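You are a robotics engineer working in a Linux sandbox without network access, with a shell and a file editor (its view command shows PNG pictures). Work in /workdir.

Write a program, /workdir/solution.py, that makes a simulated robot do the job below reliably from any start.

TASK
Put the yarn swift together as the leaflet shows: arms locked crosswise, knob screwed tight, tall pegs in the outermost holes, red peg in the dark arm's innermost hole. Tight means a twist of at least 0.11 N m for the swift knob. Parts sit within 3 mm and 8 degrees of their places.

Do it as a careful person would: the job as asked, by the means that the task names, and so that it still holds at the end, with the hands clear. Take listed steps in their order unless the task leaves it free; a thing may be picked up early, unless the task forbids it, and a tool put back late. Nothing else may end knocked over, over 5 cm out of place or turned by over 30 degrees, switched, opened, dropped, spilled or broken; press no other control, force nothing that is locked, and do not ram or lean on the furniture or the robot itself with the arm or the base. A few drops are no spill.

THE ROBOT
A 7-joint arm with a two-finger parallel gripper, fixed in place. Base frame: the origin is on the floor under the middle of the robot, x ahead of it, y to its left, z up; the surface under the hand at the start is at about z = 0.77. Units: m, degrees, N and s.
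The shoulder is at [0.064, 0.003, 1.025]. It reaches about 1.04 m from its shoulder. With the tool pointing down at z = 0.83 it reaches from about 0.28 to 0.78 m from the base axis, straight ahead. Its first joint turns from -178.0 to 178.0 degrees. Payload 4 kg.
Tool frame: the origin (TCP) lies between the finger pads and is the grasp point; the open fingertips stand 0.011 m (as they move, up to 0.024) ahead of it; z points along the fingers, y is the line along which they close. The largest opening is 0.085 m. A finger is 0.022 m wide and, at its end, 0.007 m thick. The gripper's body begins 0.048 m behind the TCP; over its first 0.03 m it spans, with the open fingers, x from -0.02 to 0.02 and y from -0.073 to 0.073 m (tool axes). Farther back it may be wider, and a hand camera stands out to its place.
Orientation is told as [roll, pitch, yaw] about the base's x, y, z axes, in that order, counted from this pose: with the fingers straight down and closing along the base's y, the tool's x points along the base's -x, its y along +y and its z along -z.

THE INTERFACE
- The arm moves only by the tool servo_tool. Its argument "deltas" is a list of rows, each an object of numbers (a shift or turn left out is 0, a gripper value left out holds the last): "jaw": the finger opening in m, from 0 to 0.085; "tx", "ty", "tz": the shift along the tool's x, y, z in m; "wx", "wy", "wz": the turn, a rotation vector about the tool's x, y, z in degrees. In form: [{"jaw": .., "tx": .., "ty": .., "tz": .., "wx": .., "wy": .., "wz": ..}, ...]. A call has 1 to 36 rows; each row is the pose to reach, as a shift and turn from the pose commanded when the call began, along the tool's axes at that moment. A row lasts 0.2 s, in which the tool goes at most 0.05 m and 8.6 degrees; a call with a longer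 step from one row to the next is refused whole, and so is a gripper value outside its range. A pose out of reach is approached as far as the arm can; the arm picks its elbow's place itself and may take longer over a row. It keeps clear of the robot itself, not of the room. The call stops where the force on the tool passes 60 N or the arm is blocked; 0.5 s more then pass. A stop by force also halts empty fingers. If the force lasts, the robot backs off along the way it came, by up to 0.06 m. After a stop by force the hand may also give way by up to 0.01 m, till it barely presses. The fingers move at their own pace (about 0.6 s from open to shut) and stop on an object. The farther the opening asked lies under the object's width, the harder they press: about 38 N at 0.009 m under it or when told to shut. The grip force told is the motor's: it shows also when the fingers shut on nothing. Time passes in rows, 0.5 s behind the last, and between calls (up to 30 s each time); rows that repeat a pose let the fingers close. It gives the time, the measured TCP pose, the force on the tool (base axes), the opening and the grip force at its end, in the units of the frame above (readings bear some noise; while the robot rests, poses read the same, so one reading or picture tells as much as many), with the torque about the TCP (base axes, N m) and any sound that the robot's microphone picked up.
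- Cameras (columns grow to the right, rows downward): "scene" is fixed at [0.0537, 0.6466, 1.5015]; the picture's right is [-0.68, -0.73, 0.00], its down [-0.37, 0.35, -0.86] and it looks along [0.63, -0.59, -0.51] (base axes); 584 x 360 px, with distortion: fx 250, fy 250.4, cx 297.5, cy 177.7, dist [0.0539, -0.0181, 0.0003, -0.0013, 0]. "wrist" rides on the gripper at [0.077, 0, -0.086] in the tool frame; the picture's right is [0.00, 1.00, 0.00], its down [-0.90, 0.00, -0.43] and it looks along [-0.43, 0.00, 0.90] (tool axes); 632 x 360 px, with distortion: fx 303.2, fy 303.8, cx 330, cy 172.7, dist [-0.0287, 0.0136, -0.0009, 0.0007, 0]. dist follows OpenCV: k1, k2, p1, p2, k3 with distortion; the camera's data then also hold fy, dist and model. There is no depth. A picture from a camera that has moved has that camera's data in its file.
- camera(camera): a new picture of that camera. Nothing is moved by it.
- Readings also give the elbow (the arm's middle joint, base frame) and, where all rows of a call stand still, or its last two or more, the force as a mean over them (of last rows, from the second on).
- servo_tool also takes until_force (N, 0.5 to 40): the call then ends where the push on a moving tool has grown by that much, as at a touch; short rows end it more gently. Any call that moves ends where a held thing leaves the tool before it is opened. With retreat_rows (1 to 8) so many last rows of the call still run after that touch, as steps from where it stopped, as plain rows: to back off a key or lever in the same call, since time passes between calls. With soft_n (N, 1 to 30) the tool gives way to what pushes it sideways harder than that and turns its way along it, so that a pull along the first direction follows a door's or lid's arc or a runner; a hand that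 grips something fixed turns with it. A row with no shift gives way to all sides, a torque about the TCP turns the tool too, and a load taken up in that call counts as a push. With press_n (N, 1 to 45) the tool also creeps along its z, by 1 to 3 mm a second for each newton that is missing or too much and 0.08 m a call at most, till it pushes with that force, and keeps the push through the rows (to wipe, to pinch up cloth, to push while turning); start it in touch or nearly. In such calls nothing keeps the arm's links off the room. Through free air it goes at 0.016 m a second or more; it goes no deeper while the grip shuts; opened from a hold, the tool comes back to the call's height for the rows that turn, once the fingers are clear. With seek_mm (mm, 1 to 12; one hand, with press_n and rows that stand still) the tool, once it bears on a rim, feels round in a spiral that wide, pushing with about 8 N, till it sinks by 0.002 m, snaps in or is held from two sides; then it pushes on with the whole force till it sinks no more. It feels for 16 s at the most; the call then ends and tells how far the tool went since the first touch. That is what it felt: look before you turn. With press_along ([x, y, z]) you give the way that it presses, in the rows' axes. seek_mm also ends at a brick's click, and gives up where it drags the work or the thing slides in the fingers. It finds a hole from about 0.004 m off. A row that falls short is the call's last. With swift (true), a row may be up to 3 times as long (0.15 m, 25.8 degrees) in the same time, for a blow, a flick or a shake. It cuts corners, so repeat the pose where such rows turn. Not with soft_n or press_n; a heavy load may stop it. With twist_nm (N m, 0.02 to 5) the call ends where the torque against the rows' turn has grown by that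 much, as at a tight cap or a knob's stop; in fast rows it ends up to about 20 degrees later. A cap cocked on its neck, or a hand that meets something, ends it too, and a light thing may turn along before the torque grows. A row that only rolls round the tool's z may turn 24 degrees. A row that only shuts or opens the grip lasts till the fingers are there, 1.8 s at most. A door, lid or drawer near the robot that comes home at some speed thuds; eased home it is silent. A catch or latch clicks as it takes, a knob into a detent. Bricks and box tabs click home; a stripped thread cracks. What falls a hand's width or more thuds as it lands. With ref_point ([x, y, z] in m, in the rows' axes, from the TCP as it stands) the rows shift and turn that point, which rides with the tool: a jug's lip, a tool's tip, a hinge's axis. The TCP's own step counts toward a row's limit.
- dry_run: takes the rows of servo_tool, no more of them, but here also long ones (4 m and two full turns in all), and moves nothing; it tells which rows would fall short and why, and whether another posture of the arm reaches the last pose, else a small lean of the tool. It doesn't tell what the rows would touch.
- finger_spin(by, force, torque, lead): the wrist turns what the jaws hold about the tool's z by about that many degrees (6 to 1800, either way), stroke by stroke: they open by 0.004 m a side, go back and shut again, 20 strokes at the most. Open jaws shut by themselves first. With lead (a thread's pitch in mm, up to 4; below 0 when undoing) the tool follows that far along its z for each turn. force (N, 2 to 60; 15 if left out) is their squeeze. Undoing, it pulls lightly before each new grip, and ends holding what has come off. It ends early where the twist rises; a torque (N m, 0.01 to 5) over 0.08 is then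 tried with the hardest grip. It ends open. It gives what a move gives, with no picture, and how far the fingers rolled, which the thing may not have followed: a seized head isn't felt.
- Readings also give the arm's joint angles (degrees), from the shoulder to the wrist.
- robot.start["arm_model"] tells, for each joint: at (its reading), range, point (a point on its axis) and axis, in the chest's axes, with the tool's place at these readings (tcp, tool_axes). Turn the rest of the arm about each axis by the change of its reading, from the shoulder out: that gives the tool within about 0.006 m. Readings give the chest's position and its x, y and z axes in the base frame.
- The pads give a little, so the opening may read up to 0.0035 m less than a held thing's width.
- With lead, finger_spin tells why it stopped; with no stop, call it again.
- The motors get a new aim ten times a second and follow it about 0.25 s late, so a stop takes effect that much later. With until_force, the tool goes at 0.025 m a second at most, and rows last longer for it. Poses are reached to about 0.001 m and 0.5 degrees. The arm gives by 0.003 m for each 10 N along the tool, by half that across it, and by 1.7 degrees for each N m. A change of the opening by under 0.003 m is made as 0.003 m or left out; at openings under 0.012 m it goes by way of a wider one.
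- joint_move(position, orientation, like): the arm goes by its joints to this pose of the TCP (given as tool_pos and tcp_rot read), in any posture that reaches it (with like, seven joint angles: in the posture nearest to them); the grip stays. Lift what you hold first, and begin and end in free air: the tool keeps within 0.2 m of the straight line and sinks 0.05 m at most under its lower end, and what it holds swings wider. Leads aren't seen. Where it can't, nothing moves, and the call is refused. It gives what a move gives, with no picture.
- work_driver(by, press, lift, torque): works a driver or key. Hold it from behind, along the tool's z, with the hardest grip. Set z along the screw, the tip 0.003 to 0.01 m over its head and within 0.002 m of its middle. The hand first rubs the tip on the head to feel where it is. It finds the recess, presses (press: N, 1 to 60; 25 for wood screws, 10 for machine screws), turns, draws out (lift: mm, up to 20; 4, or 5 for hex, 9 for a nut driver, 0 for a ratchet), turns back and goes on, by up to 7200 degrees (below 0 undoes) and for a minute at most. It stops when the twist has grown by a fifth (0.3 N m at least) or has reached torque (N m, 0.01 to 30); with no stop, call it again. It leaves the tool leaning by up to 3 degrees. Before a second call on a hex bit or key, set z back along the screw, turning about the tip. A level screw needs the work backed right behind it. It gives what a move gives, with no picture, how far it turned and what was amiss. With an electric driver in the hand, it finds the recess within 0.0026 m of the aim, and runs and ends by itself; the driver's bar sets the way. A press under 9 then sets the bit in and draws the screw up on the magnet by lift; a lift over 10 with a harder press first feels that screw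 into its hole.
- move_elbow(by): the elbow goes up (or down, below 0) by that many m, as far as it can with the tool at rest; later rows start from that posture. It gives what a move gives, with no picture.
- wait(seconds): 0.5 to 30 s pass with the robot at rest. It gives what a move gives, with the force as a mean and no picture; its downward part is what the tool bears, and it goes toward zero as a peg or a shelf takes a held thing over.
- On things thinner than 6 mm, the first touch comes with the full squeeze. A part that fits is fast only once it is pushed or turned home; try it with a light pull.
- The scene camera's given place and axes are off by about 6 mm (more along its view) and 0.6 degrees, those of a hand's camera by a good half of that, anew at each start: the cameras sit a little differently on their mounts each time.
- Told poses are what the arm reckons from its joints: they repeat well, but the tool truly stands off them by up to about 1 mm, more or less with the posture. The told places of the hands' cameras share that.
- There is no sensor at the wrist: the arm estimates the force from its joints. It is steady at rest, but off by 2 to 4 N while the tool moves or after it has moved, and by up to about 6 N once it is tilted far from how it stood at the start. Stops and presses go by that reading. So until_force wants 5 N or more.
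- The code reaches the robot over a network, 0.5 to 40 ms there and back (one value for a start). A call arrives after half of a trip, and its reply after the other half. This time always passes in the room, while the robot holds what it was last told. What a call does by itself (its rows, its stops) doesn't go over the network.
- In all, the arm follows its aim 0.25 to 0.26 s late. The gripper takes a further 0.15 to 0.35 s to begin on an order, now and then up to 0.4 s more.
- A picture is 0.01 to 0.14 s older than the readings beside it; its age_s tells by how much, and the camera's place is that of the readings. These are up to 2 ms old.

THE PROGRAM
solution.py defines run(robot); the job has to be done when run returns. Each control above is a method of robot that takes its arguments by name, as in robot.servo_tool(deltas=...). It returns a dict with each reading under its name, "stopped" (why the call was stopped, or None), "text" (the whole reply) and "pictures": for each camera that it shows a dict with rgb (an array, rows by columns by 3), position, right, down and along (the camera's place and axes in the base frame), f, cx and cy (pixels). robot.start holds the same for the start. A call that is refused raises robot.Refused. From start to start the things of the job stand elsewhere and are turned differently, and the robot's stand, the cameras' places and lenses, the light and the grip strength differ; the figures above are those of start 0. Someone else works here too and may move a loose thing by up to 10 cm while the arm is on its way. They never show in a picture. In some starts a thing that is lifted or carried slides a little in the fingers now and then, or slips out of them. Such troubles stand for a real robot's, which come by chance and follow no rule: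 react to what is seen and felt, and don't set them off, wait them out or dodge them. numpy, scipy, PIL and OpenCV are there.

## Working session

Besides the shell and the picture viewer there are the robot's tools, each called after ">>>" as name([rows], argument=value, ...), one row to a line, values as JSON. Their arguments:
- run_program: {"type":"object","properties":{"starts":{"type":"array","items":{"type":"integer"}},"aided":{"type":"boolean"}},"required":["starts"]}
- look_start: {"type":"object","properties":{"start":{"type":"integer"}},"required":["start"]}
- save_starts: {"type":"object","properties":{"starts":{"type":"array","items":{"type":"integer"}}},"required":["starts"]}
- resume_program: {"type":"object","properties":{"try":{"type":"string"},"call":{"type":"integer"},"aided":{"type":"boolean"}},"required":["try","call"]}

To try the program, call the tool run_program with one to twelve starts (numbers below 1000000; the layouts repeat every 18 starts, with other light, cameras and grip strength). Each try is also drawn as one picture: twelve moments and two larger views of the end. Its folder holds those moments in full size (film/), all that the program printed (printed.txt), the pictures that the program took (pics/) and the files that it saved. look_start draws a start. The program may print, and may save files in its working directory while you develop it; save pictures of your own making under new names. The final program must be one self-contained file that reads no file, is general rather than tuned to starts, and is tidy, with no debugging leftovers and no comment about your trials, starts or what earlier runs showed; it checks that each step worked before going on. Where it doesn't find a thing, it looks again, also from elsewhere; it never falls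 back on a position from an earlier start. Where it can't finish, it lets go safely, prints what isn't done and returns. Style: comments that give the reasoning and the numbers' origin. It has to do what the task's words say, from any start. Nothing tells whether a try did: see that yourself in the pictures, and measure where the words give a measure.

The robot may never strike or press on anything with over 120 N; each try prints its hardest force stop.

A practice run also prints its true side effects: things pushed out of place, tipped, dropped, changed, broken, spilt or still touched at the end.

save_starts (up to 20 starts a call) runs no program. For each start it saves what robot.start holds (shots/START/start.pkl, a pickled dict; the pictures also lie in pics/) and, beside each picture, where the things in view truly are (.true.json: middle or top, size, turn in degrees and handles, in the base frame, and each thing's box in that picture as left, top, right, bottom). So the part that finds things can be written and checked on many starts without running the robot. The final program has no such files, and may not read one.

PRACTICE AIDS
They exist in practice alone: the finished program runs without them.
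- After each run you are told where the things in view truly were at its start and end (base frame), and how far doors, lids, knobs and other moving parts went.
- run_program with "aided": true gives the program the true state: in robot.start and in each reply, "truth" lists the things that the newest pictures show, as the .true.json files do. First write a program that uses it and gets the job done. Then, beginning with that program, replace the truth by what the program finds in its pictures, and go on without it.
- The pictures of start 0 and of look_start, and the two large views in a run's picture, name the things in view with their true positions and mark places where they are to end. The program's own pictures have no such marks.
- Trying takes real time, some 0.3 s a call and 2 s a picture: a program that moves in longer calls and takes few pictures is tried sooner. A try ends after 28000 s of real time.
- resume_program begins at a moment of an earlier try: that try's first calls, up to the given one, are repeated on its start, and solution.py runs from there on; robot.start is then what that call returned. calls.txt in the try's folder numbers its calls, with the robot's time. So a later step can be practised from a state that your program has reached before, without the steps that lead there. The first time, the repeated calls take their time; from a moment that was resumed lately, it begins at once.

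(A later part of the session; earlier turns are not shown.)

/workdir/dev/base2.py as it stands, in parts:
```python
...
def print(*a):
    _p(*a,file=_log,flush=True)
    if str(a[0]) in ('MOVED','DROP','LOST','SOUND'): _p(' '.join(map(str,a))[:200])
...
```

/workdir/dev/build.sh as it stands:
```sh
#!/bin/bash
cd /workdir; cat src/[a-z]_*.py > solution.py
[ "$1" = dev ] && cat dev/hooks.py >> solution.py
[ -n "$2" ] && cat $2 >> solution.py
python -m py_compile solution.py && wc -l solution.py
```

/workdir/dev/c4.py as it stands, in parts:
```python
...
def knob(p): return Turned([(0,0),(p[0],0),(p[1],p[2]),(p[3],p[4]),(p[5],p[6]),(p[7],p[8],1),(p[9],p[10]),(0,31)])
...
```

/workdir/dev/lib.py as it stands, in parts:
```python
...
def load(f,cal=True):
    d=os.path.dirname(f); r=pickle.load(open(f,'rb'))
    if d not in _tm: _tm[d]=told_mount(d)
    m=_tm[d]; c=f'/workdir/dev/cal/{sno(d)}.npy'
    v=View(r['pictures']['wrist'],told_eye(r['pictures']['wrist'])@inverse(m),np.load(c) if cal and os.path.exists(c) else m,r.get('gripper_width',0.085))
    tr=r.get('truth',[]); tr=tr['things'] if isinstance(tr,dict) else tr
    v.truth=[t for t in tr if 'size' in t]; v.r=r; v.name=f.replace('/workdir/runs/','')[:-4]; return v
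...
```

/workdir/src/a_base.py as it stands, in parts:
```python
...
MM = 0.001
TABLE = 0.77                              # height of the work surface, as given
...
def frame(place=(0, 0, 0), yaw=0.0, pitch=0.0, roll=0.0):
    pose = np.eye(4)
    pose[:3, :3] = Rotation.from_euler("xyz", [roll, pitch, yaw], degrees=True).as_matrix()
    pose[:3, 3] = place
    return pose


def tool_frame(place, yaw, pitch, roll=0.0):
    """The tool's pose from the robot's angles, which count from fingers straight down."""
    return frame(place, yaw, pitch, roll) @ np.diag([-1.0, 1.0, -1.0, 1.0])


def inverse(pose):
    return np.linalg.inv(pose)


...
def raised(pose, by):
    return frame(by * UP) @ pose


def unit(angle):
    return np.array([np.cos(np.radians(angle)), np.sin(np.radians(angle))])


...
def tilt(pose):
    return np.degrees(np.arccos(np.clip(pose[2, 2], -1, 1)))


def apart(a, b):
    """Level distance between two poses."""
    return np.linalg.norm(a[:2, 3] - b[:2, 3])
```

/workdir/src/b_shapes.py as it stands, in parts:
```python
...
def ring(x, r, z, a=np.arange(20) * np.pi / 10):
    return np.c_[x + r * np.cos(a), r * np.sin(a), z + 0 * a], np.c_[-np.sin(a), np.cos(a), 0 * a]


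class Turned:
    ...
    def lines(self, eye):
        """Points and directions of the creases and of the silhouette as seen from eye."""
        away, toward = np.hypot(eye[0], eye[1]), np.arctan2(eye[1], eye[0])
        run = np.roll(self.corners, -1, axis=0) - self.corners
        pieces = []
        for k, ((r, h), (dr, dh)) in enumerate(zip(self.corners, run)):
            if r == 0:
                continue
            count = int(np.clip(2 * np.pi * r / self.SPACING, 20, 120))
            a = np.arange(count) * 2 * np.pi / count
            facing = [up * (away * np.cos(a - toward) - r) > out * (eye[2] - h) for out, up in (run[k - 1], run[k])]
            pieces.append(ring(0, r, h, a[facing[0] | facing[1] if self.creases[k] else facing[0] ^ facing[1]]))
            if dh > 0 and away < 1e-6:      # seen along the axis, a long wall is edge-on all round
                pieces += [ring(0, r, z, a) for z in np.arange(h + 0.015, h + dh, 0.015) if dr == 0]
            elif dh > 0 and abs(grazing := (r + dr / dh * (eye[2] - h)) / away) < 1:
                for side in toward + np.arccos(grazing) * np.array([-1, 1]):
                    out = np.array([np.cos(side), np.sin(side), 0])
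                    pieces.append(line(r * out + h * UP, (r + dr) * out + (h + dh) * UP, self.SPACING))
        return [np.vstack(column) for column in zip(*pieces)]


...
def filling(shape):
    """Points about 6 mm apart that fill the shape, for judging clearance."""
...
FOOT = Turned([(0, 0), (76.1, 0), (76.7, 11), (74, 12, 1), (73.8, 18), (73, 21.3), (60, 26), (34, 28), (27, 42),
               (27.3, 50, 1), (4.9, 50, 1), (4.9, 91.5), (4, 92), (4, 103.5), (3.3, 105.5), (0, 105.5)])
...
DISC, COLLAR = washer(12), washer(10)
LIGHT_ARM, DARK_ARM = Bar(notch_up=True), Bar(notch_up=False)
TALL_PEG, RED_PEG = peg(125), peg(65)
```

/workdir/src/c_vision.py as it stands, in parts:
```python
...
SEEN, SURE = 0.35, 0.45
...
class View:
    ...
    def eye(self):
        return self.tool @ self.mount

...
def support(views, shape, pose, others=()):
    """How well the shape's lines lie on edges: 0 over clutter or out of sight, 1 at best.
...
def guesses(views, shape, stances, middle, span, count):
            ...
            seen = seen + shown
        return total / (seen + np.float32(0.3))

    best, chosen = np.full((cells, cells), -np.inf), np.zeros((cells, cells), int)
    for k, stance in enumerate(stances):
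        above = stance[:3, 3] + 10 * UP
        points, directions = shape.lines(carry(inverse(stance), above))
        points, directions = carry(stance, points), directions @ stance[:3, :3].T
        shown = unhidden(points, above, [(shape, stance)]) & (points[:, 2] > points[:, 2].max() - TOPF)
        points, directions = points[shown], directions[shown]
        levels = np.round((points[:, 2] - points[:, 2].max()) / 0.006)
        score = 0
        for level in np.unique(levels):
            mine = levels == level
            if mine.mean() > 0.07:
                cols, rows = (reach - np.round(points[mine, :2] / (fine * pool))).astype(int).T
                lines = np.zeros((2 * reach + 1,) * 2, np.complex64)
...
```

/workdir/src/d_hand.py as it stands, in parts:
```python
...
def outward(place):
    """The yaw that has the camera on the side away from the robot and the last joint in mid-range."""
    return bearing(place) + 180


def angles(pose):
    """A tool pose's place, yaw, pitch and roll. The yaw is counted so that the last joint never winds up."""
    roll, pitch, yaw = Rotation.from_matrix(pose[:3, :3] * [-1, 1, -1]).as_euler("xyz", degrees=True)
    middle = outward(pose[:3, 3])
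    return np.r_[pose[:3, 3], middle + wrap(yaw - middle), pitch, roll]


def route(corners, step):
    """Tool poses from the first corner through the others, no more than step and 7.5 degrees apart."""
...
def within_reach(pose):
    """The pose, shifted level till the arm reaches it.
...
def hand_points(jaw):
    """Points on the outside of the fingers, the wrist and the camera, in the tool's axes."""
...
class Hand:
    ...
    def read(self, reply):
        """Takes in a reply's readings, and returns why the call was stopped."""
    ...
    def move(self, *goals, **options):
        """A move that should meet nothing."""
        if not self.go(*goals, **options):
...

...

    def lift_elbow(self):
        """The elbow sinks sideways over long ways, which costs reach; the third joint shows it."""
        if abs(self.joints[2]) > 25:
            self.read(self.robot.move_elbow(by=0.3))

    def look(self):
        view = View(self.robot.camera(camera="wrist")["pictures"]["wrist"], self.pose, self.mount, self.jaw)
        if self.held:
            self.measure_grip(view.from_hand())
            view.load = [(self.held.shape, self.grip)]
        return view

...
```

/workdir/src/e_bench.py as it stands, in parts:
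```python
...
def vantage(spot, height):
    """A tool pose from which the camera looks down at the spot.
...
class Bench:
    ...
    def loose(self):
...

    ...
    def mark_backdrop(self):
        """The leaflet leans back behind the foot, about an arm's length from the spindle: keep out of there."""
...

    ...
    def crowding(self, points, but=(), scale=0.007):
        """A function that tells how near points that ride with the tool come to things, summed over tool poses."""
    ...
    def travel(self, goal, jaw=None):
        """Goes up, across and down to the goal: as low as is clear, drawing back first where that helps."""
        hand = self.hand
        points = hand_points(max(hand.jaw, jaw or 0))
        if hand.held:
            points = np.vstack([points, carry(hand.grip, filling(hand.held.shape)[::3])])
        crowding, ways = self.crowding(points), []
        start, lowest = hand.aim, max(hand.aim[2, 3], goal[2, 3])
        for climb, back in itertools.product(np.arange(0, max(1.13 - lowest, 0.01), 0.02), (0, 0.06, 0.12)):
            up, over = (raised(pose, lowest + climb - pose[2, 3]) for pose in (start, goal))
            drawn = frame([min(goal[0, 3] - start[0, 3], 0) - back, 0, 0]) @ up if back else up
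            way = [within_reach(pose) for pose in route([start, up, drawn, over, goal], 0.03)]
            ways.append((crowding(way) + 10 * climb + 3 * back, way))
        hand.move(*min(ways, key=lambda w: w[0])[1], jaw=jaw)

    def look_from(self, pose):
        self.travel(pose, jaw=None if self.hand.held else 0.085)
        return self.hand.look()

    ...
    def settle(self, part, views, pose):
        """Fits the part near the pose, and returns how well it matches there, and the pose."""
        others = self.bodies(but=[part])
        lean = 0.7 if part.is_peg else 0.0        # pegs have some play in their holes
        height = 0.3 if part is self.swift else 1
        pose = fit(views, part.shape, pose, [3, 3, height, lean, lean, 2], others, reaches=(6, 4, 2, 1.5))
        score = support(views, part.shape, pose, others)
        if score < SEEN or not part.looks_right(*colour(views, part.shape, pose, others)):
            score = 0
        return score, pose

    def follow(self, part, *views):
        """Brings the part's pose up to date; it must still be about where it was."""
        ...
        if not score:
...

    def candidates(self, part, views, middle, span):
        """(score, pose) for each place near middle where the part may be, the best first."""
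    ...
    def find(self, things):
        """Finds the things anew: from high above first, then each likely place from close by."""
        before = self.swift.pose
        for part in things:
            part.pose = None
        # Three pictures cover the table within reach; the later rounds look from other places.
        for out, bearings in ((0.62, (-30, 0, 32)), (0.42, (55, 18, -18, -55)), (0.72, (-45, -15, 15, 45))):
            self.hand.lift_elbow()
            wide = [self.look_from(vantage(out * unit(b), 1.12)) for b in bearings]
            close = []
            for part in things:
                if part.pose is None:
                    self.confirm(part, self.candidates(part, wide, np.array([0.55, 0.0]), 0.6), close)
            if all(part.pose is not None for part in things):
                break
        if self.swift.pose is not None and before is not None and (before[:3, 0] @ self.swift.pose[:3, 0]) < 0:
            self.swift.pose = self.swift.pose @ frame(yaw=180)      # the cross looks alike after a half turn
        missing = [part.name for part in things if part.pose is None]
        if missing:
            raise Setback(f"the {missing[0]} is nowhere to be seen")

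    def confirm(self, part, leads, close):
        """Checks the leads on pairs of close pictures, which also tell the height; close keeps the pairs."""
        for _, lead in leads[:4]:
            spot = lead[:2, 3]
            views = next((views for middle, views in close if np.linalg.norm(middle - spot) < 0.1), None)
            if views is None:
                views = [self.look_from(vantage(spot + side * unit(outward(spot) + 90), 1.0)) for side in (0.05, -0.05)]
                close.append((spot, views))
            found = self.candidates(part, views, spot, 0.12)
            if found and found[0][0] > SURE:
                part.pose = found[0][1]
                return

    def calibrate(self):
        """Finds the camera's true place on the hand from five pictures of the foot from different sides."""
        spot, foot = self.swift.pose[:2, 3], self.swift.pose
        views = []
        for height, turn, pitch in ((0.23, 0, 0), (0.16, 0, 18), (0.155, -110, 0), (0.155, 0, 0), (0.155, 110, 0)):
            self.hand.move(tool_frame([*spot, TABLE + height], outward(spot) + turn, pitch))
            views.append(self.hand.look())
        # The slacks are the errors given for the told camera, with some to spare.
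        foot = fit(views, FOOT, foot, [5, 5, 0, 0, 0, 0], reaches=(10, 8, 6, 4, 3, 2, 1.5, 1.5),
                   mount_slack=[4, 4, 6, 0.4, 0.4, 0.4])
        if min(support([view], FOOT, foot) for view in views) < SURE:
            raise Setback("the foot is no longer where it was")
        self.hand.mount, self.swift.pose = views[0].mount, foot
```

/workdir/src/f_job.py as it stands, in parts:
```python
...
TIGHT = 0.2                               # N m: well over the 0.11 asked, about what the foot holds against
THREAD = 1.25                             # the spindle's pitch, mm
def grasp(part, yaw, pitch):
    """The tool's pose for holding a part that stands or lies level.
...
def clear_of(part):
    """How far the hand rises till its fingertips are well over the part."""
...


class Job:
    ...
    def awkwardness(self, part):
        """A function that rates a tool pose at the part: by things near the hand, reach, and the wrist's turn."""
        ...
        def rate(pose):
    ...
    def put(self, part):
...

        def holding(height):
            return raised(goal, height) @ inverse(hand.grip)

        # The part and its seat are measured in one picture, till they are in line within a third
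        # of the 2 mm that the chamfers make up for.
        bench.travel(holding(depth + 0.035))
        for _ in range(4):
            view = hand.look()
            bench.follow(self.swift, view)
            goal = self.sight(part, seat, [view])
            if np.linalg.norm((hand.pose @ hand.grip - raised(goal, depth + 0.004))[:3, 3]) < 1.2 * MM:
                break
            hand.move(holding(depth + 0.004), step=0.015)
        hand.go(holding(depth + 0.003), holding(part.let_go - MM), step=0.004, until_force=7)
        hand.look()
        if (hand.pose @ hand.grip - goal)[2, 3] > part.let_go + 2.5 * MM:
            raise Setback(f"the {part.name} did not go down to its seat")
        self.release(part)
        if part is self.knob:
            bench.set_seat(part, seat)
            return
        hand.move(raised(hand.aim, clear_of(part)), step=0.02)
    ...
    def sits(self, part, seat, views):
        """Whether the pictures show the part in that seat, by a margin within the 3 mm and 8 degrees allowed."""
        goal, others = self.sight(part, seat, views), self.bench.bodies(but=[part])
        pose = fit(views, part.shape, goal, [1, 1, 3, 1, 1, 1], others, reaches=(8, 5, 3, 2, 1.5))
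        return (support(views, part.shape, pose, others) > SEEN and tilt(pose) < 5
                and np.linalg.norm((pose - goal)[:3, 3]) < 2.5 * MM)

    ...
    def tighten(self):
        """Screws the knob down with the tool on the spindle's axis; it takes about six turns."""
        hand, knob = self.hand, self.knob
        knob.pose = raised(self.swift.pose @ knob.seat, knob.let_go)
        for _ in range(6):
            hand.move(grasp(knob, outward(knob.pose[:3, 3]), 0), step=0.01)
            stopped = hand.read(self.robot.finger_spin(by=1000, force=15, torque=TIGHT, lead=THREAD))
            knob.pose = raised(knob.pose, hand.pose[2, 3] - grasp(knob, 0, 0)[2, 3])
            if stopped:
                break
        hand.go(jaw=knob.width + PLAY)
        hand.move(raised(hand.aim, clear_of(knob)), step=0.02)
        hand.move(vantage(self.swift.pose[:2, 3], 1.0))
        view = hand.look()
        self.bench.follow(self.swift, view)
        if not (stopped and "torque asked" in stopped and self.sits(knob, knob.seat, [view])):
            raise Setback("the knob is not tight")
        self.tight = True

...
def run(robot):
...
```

```bash
cd /workdir; python - <<'E'
p='src/c_vision.py'; c=open(p).read()
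c=c.replace(" & (points[:, 2] > points[:, 2].max() - TOPF)","")
open(p,'w').write(c)
p='src/b_shapes.py'; c=open(p).read()
c=c.replace('''            if dh > 0 and away < 1e-6:      # seen along the axis, a long wall is edge-on all round
                pieces += [ring(0, r, z, a) for z in np.arange(h + 0.015, h + dh, 0.015) if dr == 0]
            elif dh > 0 and abs(grazing := (r + dr / dh * (eye[2] - h)) / away) < 1:
                for side in toward + np.arccos(grazing) * np.array([-1, 1]):''','''            if dh > 0 and abs(cone := r + dr / dh * (eye[2] - h)) < away:
                for side in toward + np.arccos(cone / away) * np.array([-1, 1]):''')
open(p,'w').write(c)
p='src/e_bench.py'; c=open(p).read()
old=c[c.index("        crowding, ways = self.crowding(points), []"):c.index("    def look_from")]
c=c.replace(old,'''        crowding, least, best = self.crowding(points), np.inf, None
        start, lowest = hand.aim, max(hand.aim[2, 3], goal[2, 3])
        for back, climb in itertools.product((0, 0.06, 0.12), np.arange(0, max(1.13 - lowest, 0.01), 0.02)):
            detour = 10 * climb + 3 * back
            if detour < least:
                up, over = (raised(pose, lowest + climb - pose[2, 3]) for pose in (start, goal))
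                drawn = frame([min(goal[0, 3] - start[0, 3], 0) - back, 0, 0]) @ up if back else up
                way = [within_reach(pose) for pose in route([start, up, drawn, over, goal], 0.03)]
                if (cost := detour + crowding(way)) < least:
                    least, best = cost, way
        hand.move(*best, jaw=jaw)

''')
c=c.replace('''            for part in things:
                if part.pose is None:
                    self.confirm(part, self.candidates(part, wide, np.array([0.55, 0.0]), 0.6), close)
''','''            for part in sorted(things, key=lambda p: p.shape is TALL_PEG):
                for lead in self.leads(part, wide):
                    self.confirm(part, lead[:2, 3], close)
                    if part.pose is not None:
                        break
''')
old=c[c.index("    def confirm"):c.index("    def calibrate")]
c=c.replace(old,'''    def leads(self, part, wide):
        """Poses near which a missing part is worth a close look.

        A tall peg is faint from afar, but it is likely to stand near the pegs that are found.
        """
        if part.pose is None:
            if part.shape is TALL_PEG:
                yield from [p.pose for p in self.loose() if p.is_peg and p.pose is not None]
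            yield from [pose for _, pose in self.candidates(part, wide, np.array([0.55, 0.0]), 0.6)[:3]]

    def confirm(self, part, spot, close):
        """Seeks the part in two close pictures of the spot, which also tell its height. close keeps such pairs."""
        views = next((views for middle, views in close if np.linalg.norm(middle - spot) < 0.09), None)
        if views is None:
            views = [self.look_from(vantage(spot + side * unit(outward(spot) + 90), 1.0)) for side in (0.05, -0.05)]
            close.append((spot, views))
        found = self.candidates(part, views, spot, 0.14)
        if found and found[0][0] > SURE:
            part.pose = found[0][1]

''')
open(p,'w').write(c)
p='src/f_job.py'; c=open(p).read()
c=c.replace("step=0.004, until_force=7)","step=0.004, until_force=7 if part.is_peg else 15)")
open(p,'w').write(c)
E
cd dev; cat > c14.py <<'E'
from lib import *
import cProfile,pstats
class R:
    def __init__(s): s.start=pickle.load(open('/workdir/shots/0/start.pkl','rb'))
j=Job(R()); b=j.bench; h=j.hand
for p,xy in zip([b.swift]+b.parts,[(.438,-.022),(.521,.398),(.672,-.38),(.674,-.314),(.528,.31),(.452,.328),(.376,.417),(.38,.368),(.384,.318),(.388,.268),(.445,.408)]): p.pose=frame([*xy,TABLE+p.laid_out])
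b.mark_backdrop(); h.move=lambda *a,**k:print(len(a),max(p[2,3] for p in a))
def go():
    for part in (j.disc,j.pegs[3]):
        t=time.time(); rate=j.awkwardness(part); ch=[(grasp(part,yaw,part.pitch+m),m/6) for yaw in range(0,360,10) for m in (0,8,16)]; g=min(ch,key=lambda c:rate(c[0])+c[1])[0]; print(angles(g),time.time()-t)
        t=time.time(); h.aim=tool_frame([.43,-.02,.9],180,0); b.travel(raised(g,clear_of(part)),jaw=.07); print(time.time()-t)
    h.held=j.light_arm; g=grasp(h.held,180,0); h.grip=inverse(g)@h.held.pose; h.aim=raised(g,.04); h.jaw=.032
    t=time.time(); b.travel(frame([.438,-.022,.91],45)@inverse(h.grip)); print(time.time()-t)
cProfile.run('go()','/tmp/prof'); pstats.Stats('/tmp/prof').sort_stats('tottime').print_stats(6)
print(len(hand_points(.05)),[len(filling(s)) for s in (FOOT,LIGHT_ARM,TALL_PEG,DISC)])
E
python c14.py | cut -c1-170
```

```text
[  0.52   0.4    0.82 220.     0.     0.  ] 0.07594871520996094
19 0.92
0.028407573699951172
[  0.39   0.27   0.88 100.   -18.     0.  ] 0.062479257583618164
15 0.9514831673266332
0.009955883026123047
26 0.9347
0.23629355430603027
Sun Dec 27 19:37:59 2026    /tmp/prof

         129111 function calls (129091 primitive calls) in 0.414 seconds

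   Ordered by: internal time
   List reduced from 202 to 6 due to restriction <6>

   ncalls  tottime  percall  cumtime  percall filename:lineno(function)
      233    0.254    0.001    0.271    0.001 /workdir/src/e_bench.py:101(measure)
     1711    0.023    0.000    0.032    0.000 /workdir/src/a_base.py:21(frame)
      422    0.014    0.000    0.049    0.000 /workdir/src/d_hand.py:15(angles)
      886    0.008    0.000    0.008    0.000 /workdir/src/a_base.py:37(carry)
      833    0.008    0.000    0.030    0.000 /workdir/src/d_hand.py:34(within_reach)


328 [2510, 1464, 89, 168]
```

```bash
cd /workdir; dev/build.sh dev
```

```text
1118 solution.py
```

>>> run_program(starts=[0,1], aided=true)

```text
start 0: the program ran to its end; ended at 343 s after 157 calls; force stops 0; side effects: none; picture: runs/017_start0/film.png
truly, at the start (base frame, m): swift foot middle [0.438, -0.022, 0.823], turned -76.0 degrees; brass bearing disc middle [0.521, 0.398, 0.802], turned -85.0 degrees; light swift arm middle [0.672, -0.38, 0.799], turned -1.0 degrees; dark swift arm middle [0.674, -0.314, 0.799], turned -1.0 degrees; white collar middle [0.528, 0.31, 0.801], turned -85.0 degrees; tall swift peg middle [0.376, 0.417, 0.842], turned -85.0 degrees; tall swift peg middle [0.38, 0.368, 0.842], turned -85.0 degrees; tall swift peg middle [0.384, 0.318, 0.842], turned -85.0 degrees; tall swift peg middle [0.388, 0.268, 0.842], turned -85.0 degrees; short red peg middle [0.445, 0.408, 0.812], turned -85.0 degrees; swift knob middle [0.452, 0.328, 0.811], turned -85.0 degrees; yarn swift leaflet middle [0.839, -0.001, 0.903], turned -99.0 degrees; peg board middle [0.47, 0.35, 0.783], turned -85.0 degrees
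truly, at the end (base frame, m): swift foot middle [0.438, -0.022, 0.823], turned -76.0 degrees; brass bearing disc middle [0.438, -0.022, 0.826], turned -136.0 degrees; light swift arm middle [0.438, -0.022, 0.841], turned 46.0 degrees; dark swift arm middle [0.438, -0.022, 0.841], turned -44.0 degrees; white collar middle [0.438, -0.022, 0.855], turned -110.0 degrees; tall swift peg middle [0.376, 0.417, 0.842], turned -85.0 degrees; tall swift peg middle [0.38, 0.368, 0.842], turned -85.0 degrees; tall swift peg middle [0.384, 0.318, 0.842], turned -85.0 degrees; tall swift peg middle [0.388, 0.268, 0.842], turned -85.0 degrees; short red peg middle [0.445, 0.408, 0.812], turned -85.0 degrees; swift knob middle [0.438, -0.022, 0.881], turned 30.0 degrees; yarn swift leaflet middle [0.839, -0.001, 0.903], turned -99.0 degrees; peg board middle [0.47, 0.35, 0.783], turned -85.0 degrees
Setback: the arm was stopped on its way.
Setback: the arm was stopped on its way.
Setback: the arm was stopped on its way.
Setback: the arm was stopped on its way.
Setback: the arm was stopped on its way.
Setback: the arm was stopped on its way.

start 1: the program ran to its end; ended at 329 s after 150 calls; force stops 0; side effects: none; picture: runs/017_start1/film.png
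truly, at the start (base frame, m): swift foot middle [0.59, 0.051, 0.823], turned -88.0 degrees; brass bearing disc middle [0.635, 0.379, 0.802], turned -90.0 degrees; light swift arm middle [0.662, -0.372, 0.799], turned -18.0 degrees; dark swift arm middle [0.682, -0.309, 0.799], turned -18.0 degrees; white collar middle [0.635, 0.291, 0.801], turned -90.0 degrees; tall swift peg middle [0.492, 0.41, 0.842], turned -90.0 degrees; tall swift peg middle [0.492, 0.36, 0.842], turned -90.0 degrees; tall swift peg middle [0.492, 0.31, 0.842], turned -90.0 degrees; tall swift peg middle [0.492, 0.26, 0.842], turned -90.0 degrees; short red peg middle [0.56, 0.395, 0.812], turned -90.0 degrees; swift knob middle [0.56, 0.315, 0.811], turned -90.0 degrees; peg board middle [0.58, 0.335, 0.783], turned -90.0 degrees
truly, at the end (base frame, m): swift foot middle [0.59, 0.051, 0.823], turned -88.0 degrees; brass bearing disc middle [0.591, 0.051, 0.826], turned -25.0 degrees; light swift arm middle [0.591, 0.051, 0.841], turned 51.0 degrees; dark swift arm middle [0.591, 0.051, 0.841], turned -40.0 degrees; white collar middle [0.59, 0.051, 0.855], turned -70.0 degrees; tall swift peg middle [0.492, 0.41, 0.842], turned -90.0 degrees; tall swift peg middle [0.492, 0.36, 0.842], turned -90.0 degrees; tall swift peg middle [0.492, 0.31, 0.842], turned -90.0 degrees; tall swift peg middle [0.492, 0.26, 0.842], turned -90.0 degrees; short red peg middle [0.56, 0.395, 0.812], turned -90.0 degrees; swift knob middle [0.59, 0.051, 0.881], turned 69.0 degrees; peg board middle [0.58, 0.335, 0.783], turned -90.0 degrees; yarn swift leaflet middle [0.958, 0.011, 0.903], turned -93.0 degrees
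Setback: the arm was stopped on its way.
Setback: the arm was stopped on its way.
Setback: the arm was stopped on its way.
Setback: the arm was stopped on its way.
Setback: the arm was stopped on its way.
Setback: the arm was stopped on its way.
```

```bash
cd /workdir; sed -n '/PICK brass/,/SETBACK/p' runs/017_start1/log.txt | grep -v "  at " | cut -c1-200; grep -B3 -m1 SETBACK runs/017_start0/log.txt | cut -c1-400; tail -n1 runs/017_start*/log.txt
```

```text
[ 117.5 c48 p20] PICK brass disc [0.636, 0.378, 0.795]
[ 127.9 c50 p21]   follow brass disc 0.86 err [ 0.3 -0.7 -0. ] tilt 0.0/0 moved 0.9 -0.0
[ 131.1 c52 p22]   follow brass disc 0.81 err [ 0.5 -1.1  0.5] tilt 0.0/0 moved 0.4 -0.0
[ 134.7 c54 p22] PUT brass disc
[ 139.2 c56 p23]   grip brass disc 0.77 err [ 0.7 -1.   0.7] tilt 0.1/0 w 0.0496 in tool [-0.5  0.1 22.5]
[ 139.2 c56 p23]   follow foot 0.80 err [ 0.5 -0.7 -0.4] tilt 0.0/0 moved 0.4 0.0
[ 140.7 c58 p24]   grip brass disc 0.79 err [-0.1 -0.6  0.3] tilt 0.2/0 w 0.0496 in tool [-0.4  0.1 22.5]
[ 140.7 c58 p24]   follow foot 0.83 err [ 0.4 -0.7 -0.4] tilt 0.0/0 moved 0.1 -0.0
[ 144.9 c60 p25]   grip brass disc 0.63 err [-0.1 -0.5  0.3] tilt 0.0/0 w 0.0496 in tool [-0.6  0.1 22.7]
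[ 147.9 c63 p26]   sits brass disc True 0.77 err [-0.2 -0.5  0.1] tilt 0.1/0 off nominal [0.5 0.2 0.3]
[ 147.9 c63 p26] PICK light arm [0.661, -0.373, 0.79]
[ 152.9 c65 p27]   follow light arm 0.83 err [-1.1 -0.8 -0.3] tilt 0.0/0 yaw -0.5 moved 0.5 -0.0
[ 156.2 c67 p28]   follow light arm 0.82 err [-1.2 -0.8 -0.5] tilt 0.0/0 yaw -0.5 moved 0.1 -0.1
[ 159.1 c69 p28] PUT light arm
[ 159.1 c69 p28] cross 50.00000000000001
[ 164.8 c72 p29]   grip light arm 0.71 err [ 0.  -1.3 -0.4] tilt 0.4/0 yaw -0.4 w 0.032 in tool [35.8  0.2 25. ]
[ 164.8 c72 p29]   follow foot 0.80 err [ 0.2 -1.  -0.4] tilt 0.0/0 moved 0.3 -0.0
[ 166.3 c74 p30]   grip light arm 0.71 err [-0.2 -1.3 -1. ] tilt 0.3/0 yaw -1.0 w 0.032 in tool [35.7  0.2 25.2]
[ 166.3 c74 p30]   follow foot 0.65 err [ 0.6 -1.3 -0.4] tilt 0.0/0 moved 0.5 -0.0
[ 169.8 c76 p31]   grip light arm 0.50 err [ 0.1 -1.6 -0.3] tilt 0.1/0 yaw -1.0 w 0.032 in tool [35.8  0.2 25.1]
[ 173.0 c79 p32]   sits light arm True 0.77 err [ 0.1 -1.5 -0.5] tilt 0.2/0 yaw -1.0 off nominal [ 0.5 -0.2 -0.4]
[ 173.0 c79 p32] PICK dark arm [0.682, -0.311, 0.79]
[ 177.0 c81 p33]   follow dark arm 0.72 err [-0.5 -0.9 -0.3] tilt 0.0/0 yaw -0.3 moved 0.7 0.1
[ 180.2 c83 p34]   follow dark arm 0.69 err [-1.1 -0.8 -0.9] tilt 0.0/0 yaw -0.2 moved 0.6 0.1
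[ 183.1 c85 p34] PUT dark arm
[ 187.5 c87 p35]   grip dark arm 0.74 err [-0.2 -1.  -0.9] tilt 0.2/0 yaw -0.0 w 0.032 in tool [35.5  0.2 25. ]
[ 187.5 c87 p35]   follow foot 0.78 err [ 0.7 -1.1 -0.5] tilt 0.0/0 moved 0.2 0.2
[ 189.1 c89 p36]   grip dark arm 0.66 err [-0.5 -0.5 -1. ] tilt 0.2/0 yaw -1.1 w 0.032 in tool [35.4  0.2 25. ]
[ 189.1 c89 p36]   follow foot 0.78 err [ 0.8 -1.  -0.4] tilt 0.0/0 moved 0.2 -0.1
[ 192.7 c91 p37]   grip dark arm 0.29 err [-0.4 -1.  -0.6] tilt 0.2/1 yaw -0.1 w 0.032 in tool [35.4  0.2 25. ]
[ 195.4 c94 p38]   sits dark arm True 0.72 err [-0.4 -1.  -0.6] tilt 0.1/0 yaw -0.2 off nominal [-0.1  0.  -0.4]
[ 195.4 c94 p38] PICK white collar [0.635, 0.289, 0.796]
[ 196.7 c95 p38] CALL move_elbow None [0.5638, 0.0725, 0.9104] [0.3, 1.1, -2.9] 0.0503 ['out of reach, approached as far as the arm can: row 1']
[ 200.3 c97 p39]   follow white collar 0.88 err [ 0.8 -1.   1. ] tilt 0.0/0 moved 1.3 -0.0
[ 203.5 c99 p40]   follow white collar 0.83 err [ 0.9 -1.1  0.6] tilt 0.0/0 moved 0.2 0.0
[ 206.6 c101 p40] PUT white collar
[ 210.2 c103 p41]   grip white collar 0.67 err [ 0.2 -0.4  1.1] tilt 0.3/0 w 0.052 in tool [ 1.1  0.1 22.6]
[ 210.2 c103 p41]   follow foot 0.75 err [ 0.5 -1.  -0.6] tilt 0.0/0 moved 0.3 -0.3
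[ 211.9 c105 p42]   grip white collar 0.71 err [ 1.2 -0.7  0.5] tilt 0.2/0 w 0.052 in tool [ 1.1  0.1 22.7]
[ 211.9 c105 p42]   follow foot 0.80 err [ 0.4 -1.2 -0.8] tilt 0.0/0 moved 0.1 -0.1
[ 214.8 c107 p43]   grip white collar 0.69 err [ 0.7 -0.8  0.9] tilt 0.3/0 w 0.052 in tool [ 1.1  0.2 22.6]
[ 218.2 c110 p44]   sits white collar True 0.87 err [ 0.7 -0.7  1.7] tilt 0.5/0 off nominal [0.3 0.4 2.2]
[ 218.2 c110 p44] PICK knob [0.56, 0.314, 0.796]
[ 222.1 c112 p45]   follow knob 0.78 err [ 0.5 -1.5  0.4] tilt 0.0/0 moved 0.7 0.0
[ 225.3 c114 p46]   follow knob 0.67 err [ 1.2 -1.   0.2] tilt 0.0/0 moved 0.8 0.0
[ 228.4 c116 p46] PUT knob
[ 232.0 c118 p47]   grip knob 0.63 err [ 0.8 -0.8 -0.9] tilt 1.4/1 w 0.036 in tool [ 1.1  0.  29.9]
[ 232.0 c118 p47]   follow foot 0.80 err [ 0.4 -1.  -0.6] tilt 0.0/0 moved 0.2 0.2
[ 233.8 c120 p48]   grip knob 0.58 err [-0.  -0.7 -1.5] tilt 2.4/2 w 0.036 in tool [-0.4  0.  30.6]
[ 233.8 c120 p48]   follow foot 0.77 err [ 0.5 -0.8 -0.8] tilt 0.0/0 moved 0.1 0.1
[ 235.1 c122 p49]   grip knob 0.58 err [ 0.5 -0.8 -1. ] tilt 1.7/1 w 0.036 in tool [ 0.5  0.  30.5]
[ 235.1 c122 p49]   follow foot 0.78 err [ 0.5 -1.1 -0.9] tilt 0.0/0 moved 0.2 -0.1
[ 236.9 c124 p50]   grip knob 0.63 err [ 0.2 -0.7 -0.6] tilt 0.7/0 w 0.036 in tool [ 0.6  0.  30.2]
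[ 303.9 c127 p50] CALL finger_spin None [0.5898, 0.0506, 0.897] [1.0, 1.3, -2.8] 0.0529 ['fingers rolled: 920.0', 'strokes: 6']
[ 305.7 c128 p50] CALL servo_tool None [0.5892, 0.0499, 0.897] [1.1, 2.2, -2.0] 0.0529 ['out of reach, approached as far as the arm can: row 4 (row 4: joint 6, 7 at its end (1 is at the shoulder); sho
[ 305.7 c128 p50] SETBACK the arm was stopped on its way
[ 251.0 c131 p53]   grip knob 0.50 err [ 0.1  0.2 -0.1] tilt 0.6/0 w 0.0355 in tool [ 0.7  0.  29.4]
[ 320.5 c134 p53] CALL finger_spin None [0.4376, -0.0219, 0.8934] [0.1, 0.7, 1.0] 0.0536 ['fingers rolled: 950.0', 'strokes: 6']
[ 322.1 c135 p53] CALL servo_tool None [0.4366, -0.0223, 0.8931] [-1.6, 0.2, 1.7] 0.0532 ['out of reach, approached as far as the arm can: row 4 (row 4: joint 6, 7 at its end (1 is at the shoulder); short by 0.001 m and 5.0 degrees)']
[ 322.1 c135 p53] SETBACK the arm was stopped on its way
==> runs/017_start0/log.txt <==
[ 343.2 c157 p53] END cpu 49.115957666

==> runs/017_start1/log.txt <==
[ 328.8 c150 p50] END cpu 46.238055027
```

```bash
cd /workdir; python - <<'E'
import pickle,glob
s=pickle.load(open('shots/0/start.pkl','rb')); print([j['range'] for j in s['arm_model']['joints']] if 'joints' in s['arm_model'] else s['arm_model'])
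for f in sorted(glob.glob('runs/012_start1[0-3]/*spin.pkl')):
    r=pickle.load(open(f,'rb')); print(f,r['tcp_rot'],r['joint angles'],r['tool_pos'])
E
sed -n 125,131p runs/017_start1/calls.txt | cut -c1-300; grep -m1 "CALL servo_tool None" runs/017_start1/log.txt | cut -c1-400
```

```text
{'at': [126.09, -50.48, 77.33, 95.94, 49.17, 95.9, 131.21], 'range': [[-175.0, 175.0], [-126.0, 126.0], [-175.0, 175.0], [2.0, 145.0], [-175.0, 175.0], [-117.0, 117.0], [-175.0, 175.0]], 'point': [[0.06, 0.0, -0.1284], [0.0643, 0.0032, 0.0], [0.1651, -0.1242, 0.1339], [0.2572, -0.253, 0.2726], [0.3903, -0.0946, 0.2987], [0.4596, -0.0152, 0.3096], [0.4595, -0.0152, 0.1421]], 'axis': [[0.0, 0.0, 1.0], [-0.8081, -0.5891, 0.0], [-0.4544, 0.6233, -0.6364], [-0.5431, 0.3725, 0.7526], [-0.6553, -0.7484, -0.1025], [-0.7523, 0.6588, -0.0001], [0.0001, 0.0003, 1.0]], 'slides': [False, False, False, False, False, False, False], 'tcp': [0.4595, -0.0152, 0.0001], 'tool_axes': [[-1.0, 0.0, 0.0001], [0.0, 1.0, -0.0003], [-0.0001, -0.0003, -1.0]]}
runs/012_start10/056_spin.pkl [0.6, -0.2, -30.1] [32.4, 38.8, 56.5, 97.3, -36.4, 63.6, -175.0] [0.5268, -0.0167, 0.8978]
runs/012_start10/057_spin.pkl [0.5, -0.2, -30.4] [33.0, 39.2, 57.6, 97.2, -36.9, 64.2, -174.8] [0.5264, -0.0165, 0.8982]
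runs/012_start10/058_spin.pkl [-0.9, -0.7, 56.2] [20.4, 31.8, 34.0, 97.5, -21.1, 55.9, -102.6] [0.5265, -0.0154, 0.8981]
runs/012_start11/056_spin.pkl [-0.6, 0.2, 10.2] [28.4, 48.8, 39.0, 67.4, -28.9, 73.4, -161.1] [0.6408, 0.1016, 0.8966]
runs/012_start11/057_spin.pkl [0.1, 0.6, 9.9] [27.8, 49.3, 38.9, 66.7, -29.6, 74.1, -161.0] [0.6418, 0.1011, 0.8949]
runs/012_start11/058_spin.pkl [0.7, -0.9, 171.9] [10.6, 46.0, 1.2, 65.0, -0.5, 70.0, -17.6] [0.6415, 0.1015, 0.8942]
runs/012_start12/056_spin.pkl [-0.5, -0.2, -40.1] [31.3, 38.1, 62.7, 103.1, -37.5, 62.8, -175.2] [0.4899, -0.0664, 0.8966]
runs/012_start12/057_spin.pkl [0.3, 0.3, -39.8] [29.4, 37.3, 60.6, 103.2, -37.2, 62.2, -175.0] [0.4904, -0.0673, 0.8949]
runs/012_start12/058_spin.pkl [0.0, -0.7, 56.6] [14.1, 29.1, 34.1, 103.2, -20.7, 53.6, -94.3] [0.4902, -0.0675, 0.8932]
runs/012_start13/056_spin.pkl [-0.3, 0.2, -0.8] [50.0, 41.1, 48.6, 88.1, -32.4, 66.0, -175.6] [0.5299, 0.1876, 0.8977]
runs/012_start13/057_spin.pkl [0.2, -0.2, -0.9] [49.9, 40.9, 48.6, 88.7, -32.9, 65.3, -175.1] [0.53, 0.1873, 0.8963]
runs/012_start13/058_spin.pkl [-0.4, -0.3, 60.0] [41.1, 36.6, 31.7, 88.6, -21.1, 60.3, -124.1] [0.53, 0.1881, 0.8958]
125 238.6 s servo_tool
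126 239.5 s servo_tool
127 303.9 s finger_spin
128 305.7 s servo_tool
129 307.4 s servo_tool
130 308.8 s servo_tool
131 309.6 s move_elbow
[ 305.7 c128 p50] CALL servo_tool None [0.5892, 0.0499, 0.897] [1.1, 2.2, -2.0] 0.0529 ['out of reach, approached as far as the arm can: row 4 (row 4: joint 6, 7 at its end (1 is at the shoulder); short by 0.001 m and 3.0 degrees)']
```

```bash
cd /workdir; python - <<'E'
p='src/d_hand.py'; c=open(p).read()
old=c[c.index("    def lift_elbow"):c.index("    def look(self)")]
c=c.replace(old,'''    def relax(self):
        """Turns the last joint back from its end, and lifts an elbow that has sunk sideways, which costs reach."""
        if abs(self.joints[6]) > 150:
            place, (yaw, pitch, roll) = np.split(angles(self.aim), 2)
            self.move(*(tool_frame(place, yaw - turn, pitch, roll) for turn in np.linspace(0, self.joints[6], 27)))
        if abs(self.joints[2]) > 25:
            self.read(self.robot.move_elbow(by=0.3))

''')
open(p,'w').write(c)
p='src/e_bench.py'; c=open(p).read()
c=c.replace("lift_elbow","relax").replace("height = 0.3 if part is self.swift else 1","height = 0 if part is self.swift else 1")
open(p,'w').write(c)
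p='src/f_job.py'; c=open(p).read()
c=c.replace("lift_elbow","relax")
old=c[c.index("        knob.pose = raised(self.swift.pose @ knob.seat, knob.let_go)"):c.index("        view = hand.look()\n        self.bench.follow(self.swift, view)\n        if not (stopped")]
c=c.replace(old,'''        knob.pose = raised(self.swift.pose @ knob.seat, knob.let_go)
        hand.move(grasp(knob, outward(knob.pose[:3, 3]), 0), step=0.01)
        for _ in range(5):
            stopped = hand.read(self.robot.finger_spin(by=1200, force=15, torque=TIGHT, lead=THREAD))
            if stopped:
                break
        hand.move(raised(hand.aim, clear_of(knob)), step=0.02)
        hand.relax()
        hand.move(vantage(self.swift.pose[:2, 3], 1.0))
''')
c=c.replace('''        return (support(views, part.shape, pose, others) > SEEN and tilt(pose) < 5
                and np.linalg.norm((pose - goal)[:3, 3]) < 2.5 * MM)''','''        return (support(views, part.shape, pose, others) > SEEN and tilt(pose) < 5
                and apart(pose, goal) < 2.5 * MM and abs(pose[2, 3] - goal[2, 3]) < 3 * MM)''')
open(p,'w').write(c)
E
dev/build.sh dev
```

```text
1120 solution.py
```

>>> run_program(starts=[0,1], aided=true)

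```text
start 0: the program ran to its end; ended at 488 s after 180 calls; force stops 0; side effects: none; picture: runs/018_start0/film.png
truly, at the start (base frame, m): swift foot middle [0.438, -0.022, 0.823], turned -76.0 degrees; brass bearing disc middle [0.521, 0.398, 0.802], turned -85.0 degrees; light swift arm middle [0.672, -0.38, 0.799], turned -1.0 degrees; dark swift arm middle [0.674, -0.314, 0.799], turned -1.0 degrees; white collar middle [0.528, 0.31, 0.801], turned -85.0 degrees; tall swift peg middle [0.376, 0.417, 0.842], turned -85.0 degrees; tall swift peg middle [0.38, 0.368, 0.842], turned -85.0 degrees; tall swift peg middle [0.384, 0.318, 0.842], turned -85.0 degrees; tall swift peg middle [0.388, 0.268, 0.842], turned -85.0 degrees; short red peg middle [0.445, 0.408, 0.812], turned -85.0 degrees; swift knob middle [0.452, 0.328, 0.811], turned -85.0 degrees; yarn swift leaflet middle [0.839, -0.001, 0.903], turned -99.0 degrees; peg board middle [0.47, 0.35, 0.783], turned -85.0 degrees
truly, at the end (base frame, m): swift foot middle [0.438, -0.022, 0.823], turned -82.0 degrees; brass bearing disc middle [0.438, -0.021, 0.826], turned -141.0 degrees; light swift arm middle [0.438, -0.021, 0.841], turned 42.0 degrees; dark swift arm middle [0.438, -0.021, 0.841], turned -47.0 degrees; white collar middle [0.438, -0.021, 0.855], turned -114.0 degrees; tall swift peg middle [0.376, 0.417, 0.842], turned -85.0 degrees; tall swift peg middle [0.38, 0.368, 0.842], turned -85.0 degrees; tall swift peg middle [0.384, 0.318, 0.842], turned -85.0 degrees; tall swift peg middle [0.579, -0.176, 0.895], turned -24.0 degrees; short red peg middle [0.445, 0.408, 0.812], turned -85.0 degrees; swift knob middle [0.438, -0.022, 0.877], turned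 -103.0 degrees; arm rest board middle [0.673, -0.347, 0.78], turned -91.0 degrees; yarn swift leaflet middle [0.839, -0.001, 0.903], turned -99.0 degrees
Setback: the arm was stopped on its way.
Setback: the arm was stopped on its way.
Setback: the arm was stopped on its way.
Setback: the arm was stopped on its way.
Setback: the arm was stopped on its way.
Setback: the arm was stopped on its way.

start 1: the program ran to its end; ended at 954 s after 364 calls; force stops 0; side effects: none; picture: runs/018_start1/film.png
truly, at the start (base frame, m): swift foot middle [0.59, 0.051, 0.823], turned -88.0 degrees; brass bearing disc middle [0.635, 0.379, 0.802], turned -90.0 degrees; light swift arm middle [0.662, -0.372, 0.799], turned -18.0 degrees; dark swift arm middle [0.682, -0.309, 0.799], turned -18.0 degrees; white collar middle [0.635, 0.291, 0.801], turned -90.0 degrees; tall swift peg middle [0.492, 0.41, 0.842], turned -90.0 degrees; tall swift peg middle [0.492, 0.36, 0.842], turned -90.0 degrees; tall swift peg middle [0.492, 0.31, 0.842], turned -90.0 degrees; tall swift peg middle [0.492, 0.26, 0.842], turned -90.0 degrees; short red peg middle [0.56, 0.395, 0.812], turned -90.0 degrees; swift knob middle [0.56, 0.315, 0.811], turned -90.0 degrees; peg board middle [0.58, 0.335, 0.783], turned -90.0 degrees
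truly, at the end (base frame, m): swift foot middle [0.59, 0.051, 0.823], turned -90.0 degrees; brass bearing disc middle [0.59, 0.051, 0.826], turned -28.0 degrees; light swift arm middle [0.591, 0.051, 0.841], turned 49.0 degrees; dark swift arm middle [0.591, 0.051, 0.841], turned -40.0 degrees; white collar middle [0.59, 0.051, 0.855], turned -101.0 degrees; tall swift peg middle [0.492, 0.41, 0.841], turned -90.0 degrees; tall swift peg middle [0.492, 0.36, 0.841], turned -90.0 degrees; tall swift peg middle [0.453, -0.108, 0.895], turned -25.0 degrees; tall swift peg middle [0.751, -0.084, 0.895], turned -121.0 degrees; short red peg middle [0.56, 0.395, 0.811], turned -90.0 degrees; swift knob middle [0.59, 0.051, 0.877], turned -82.0 degrees; peg board middle [0.58, 0.335, 0.783], turned -90.0 degrees
Setback: the tall peg did not go down to its seat.
Setback: the tall peg is not in its place.
Setback: the tall peg is nowhere to be seen.
Setback: the tall peg is nowhere to be seen.
Setback: the tall peg is nowhere to be seen.
Setback: the tall peg is nowhere to be seen.
```

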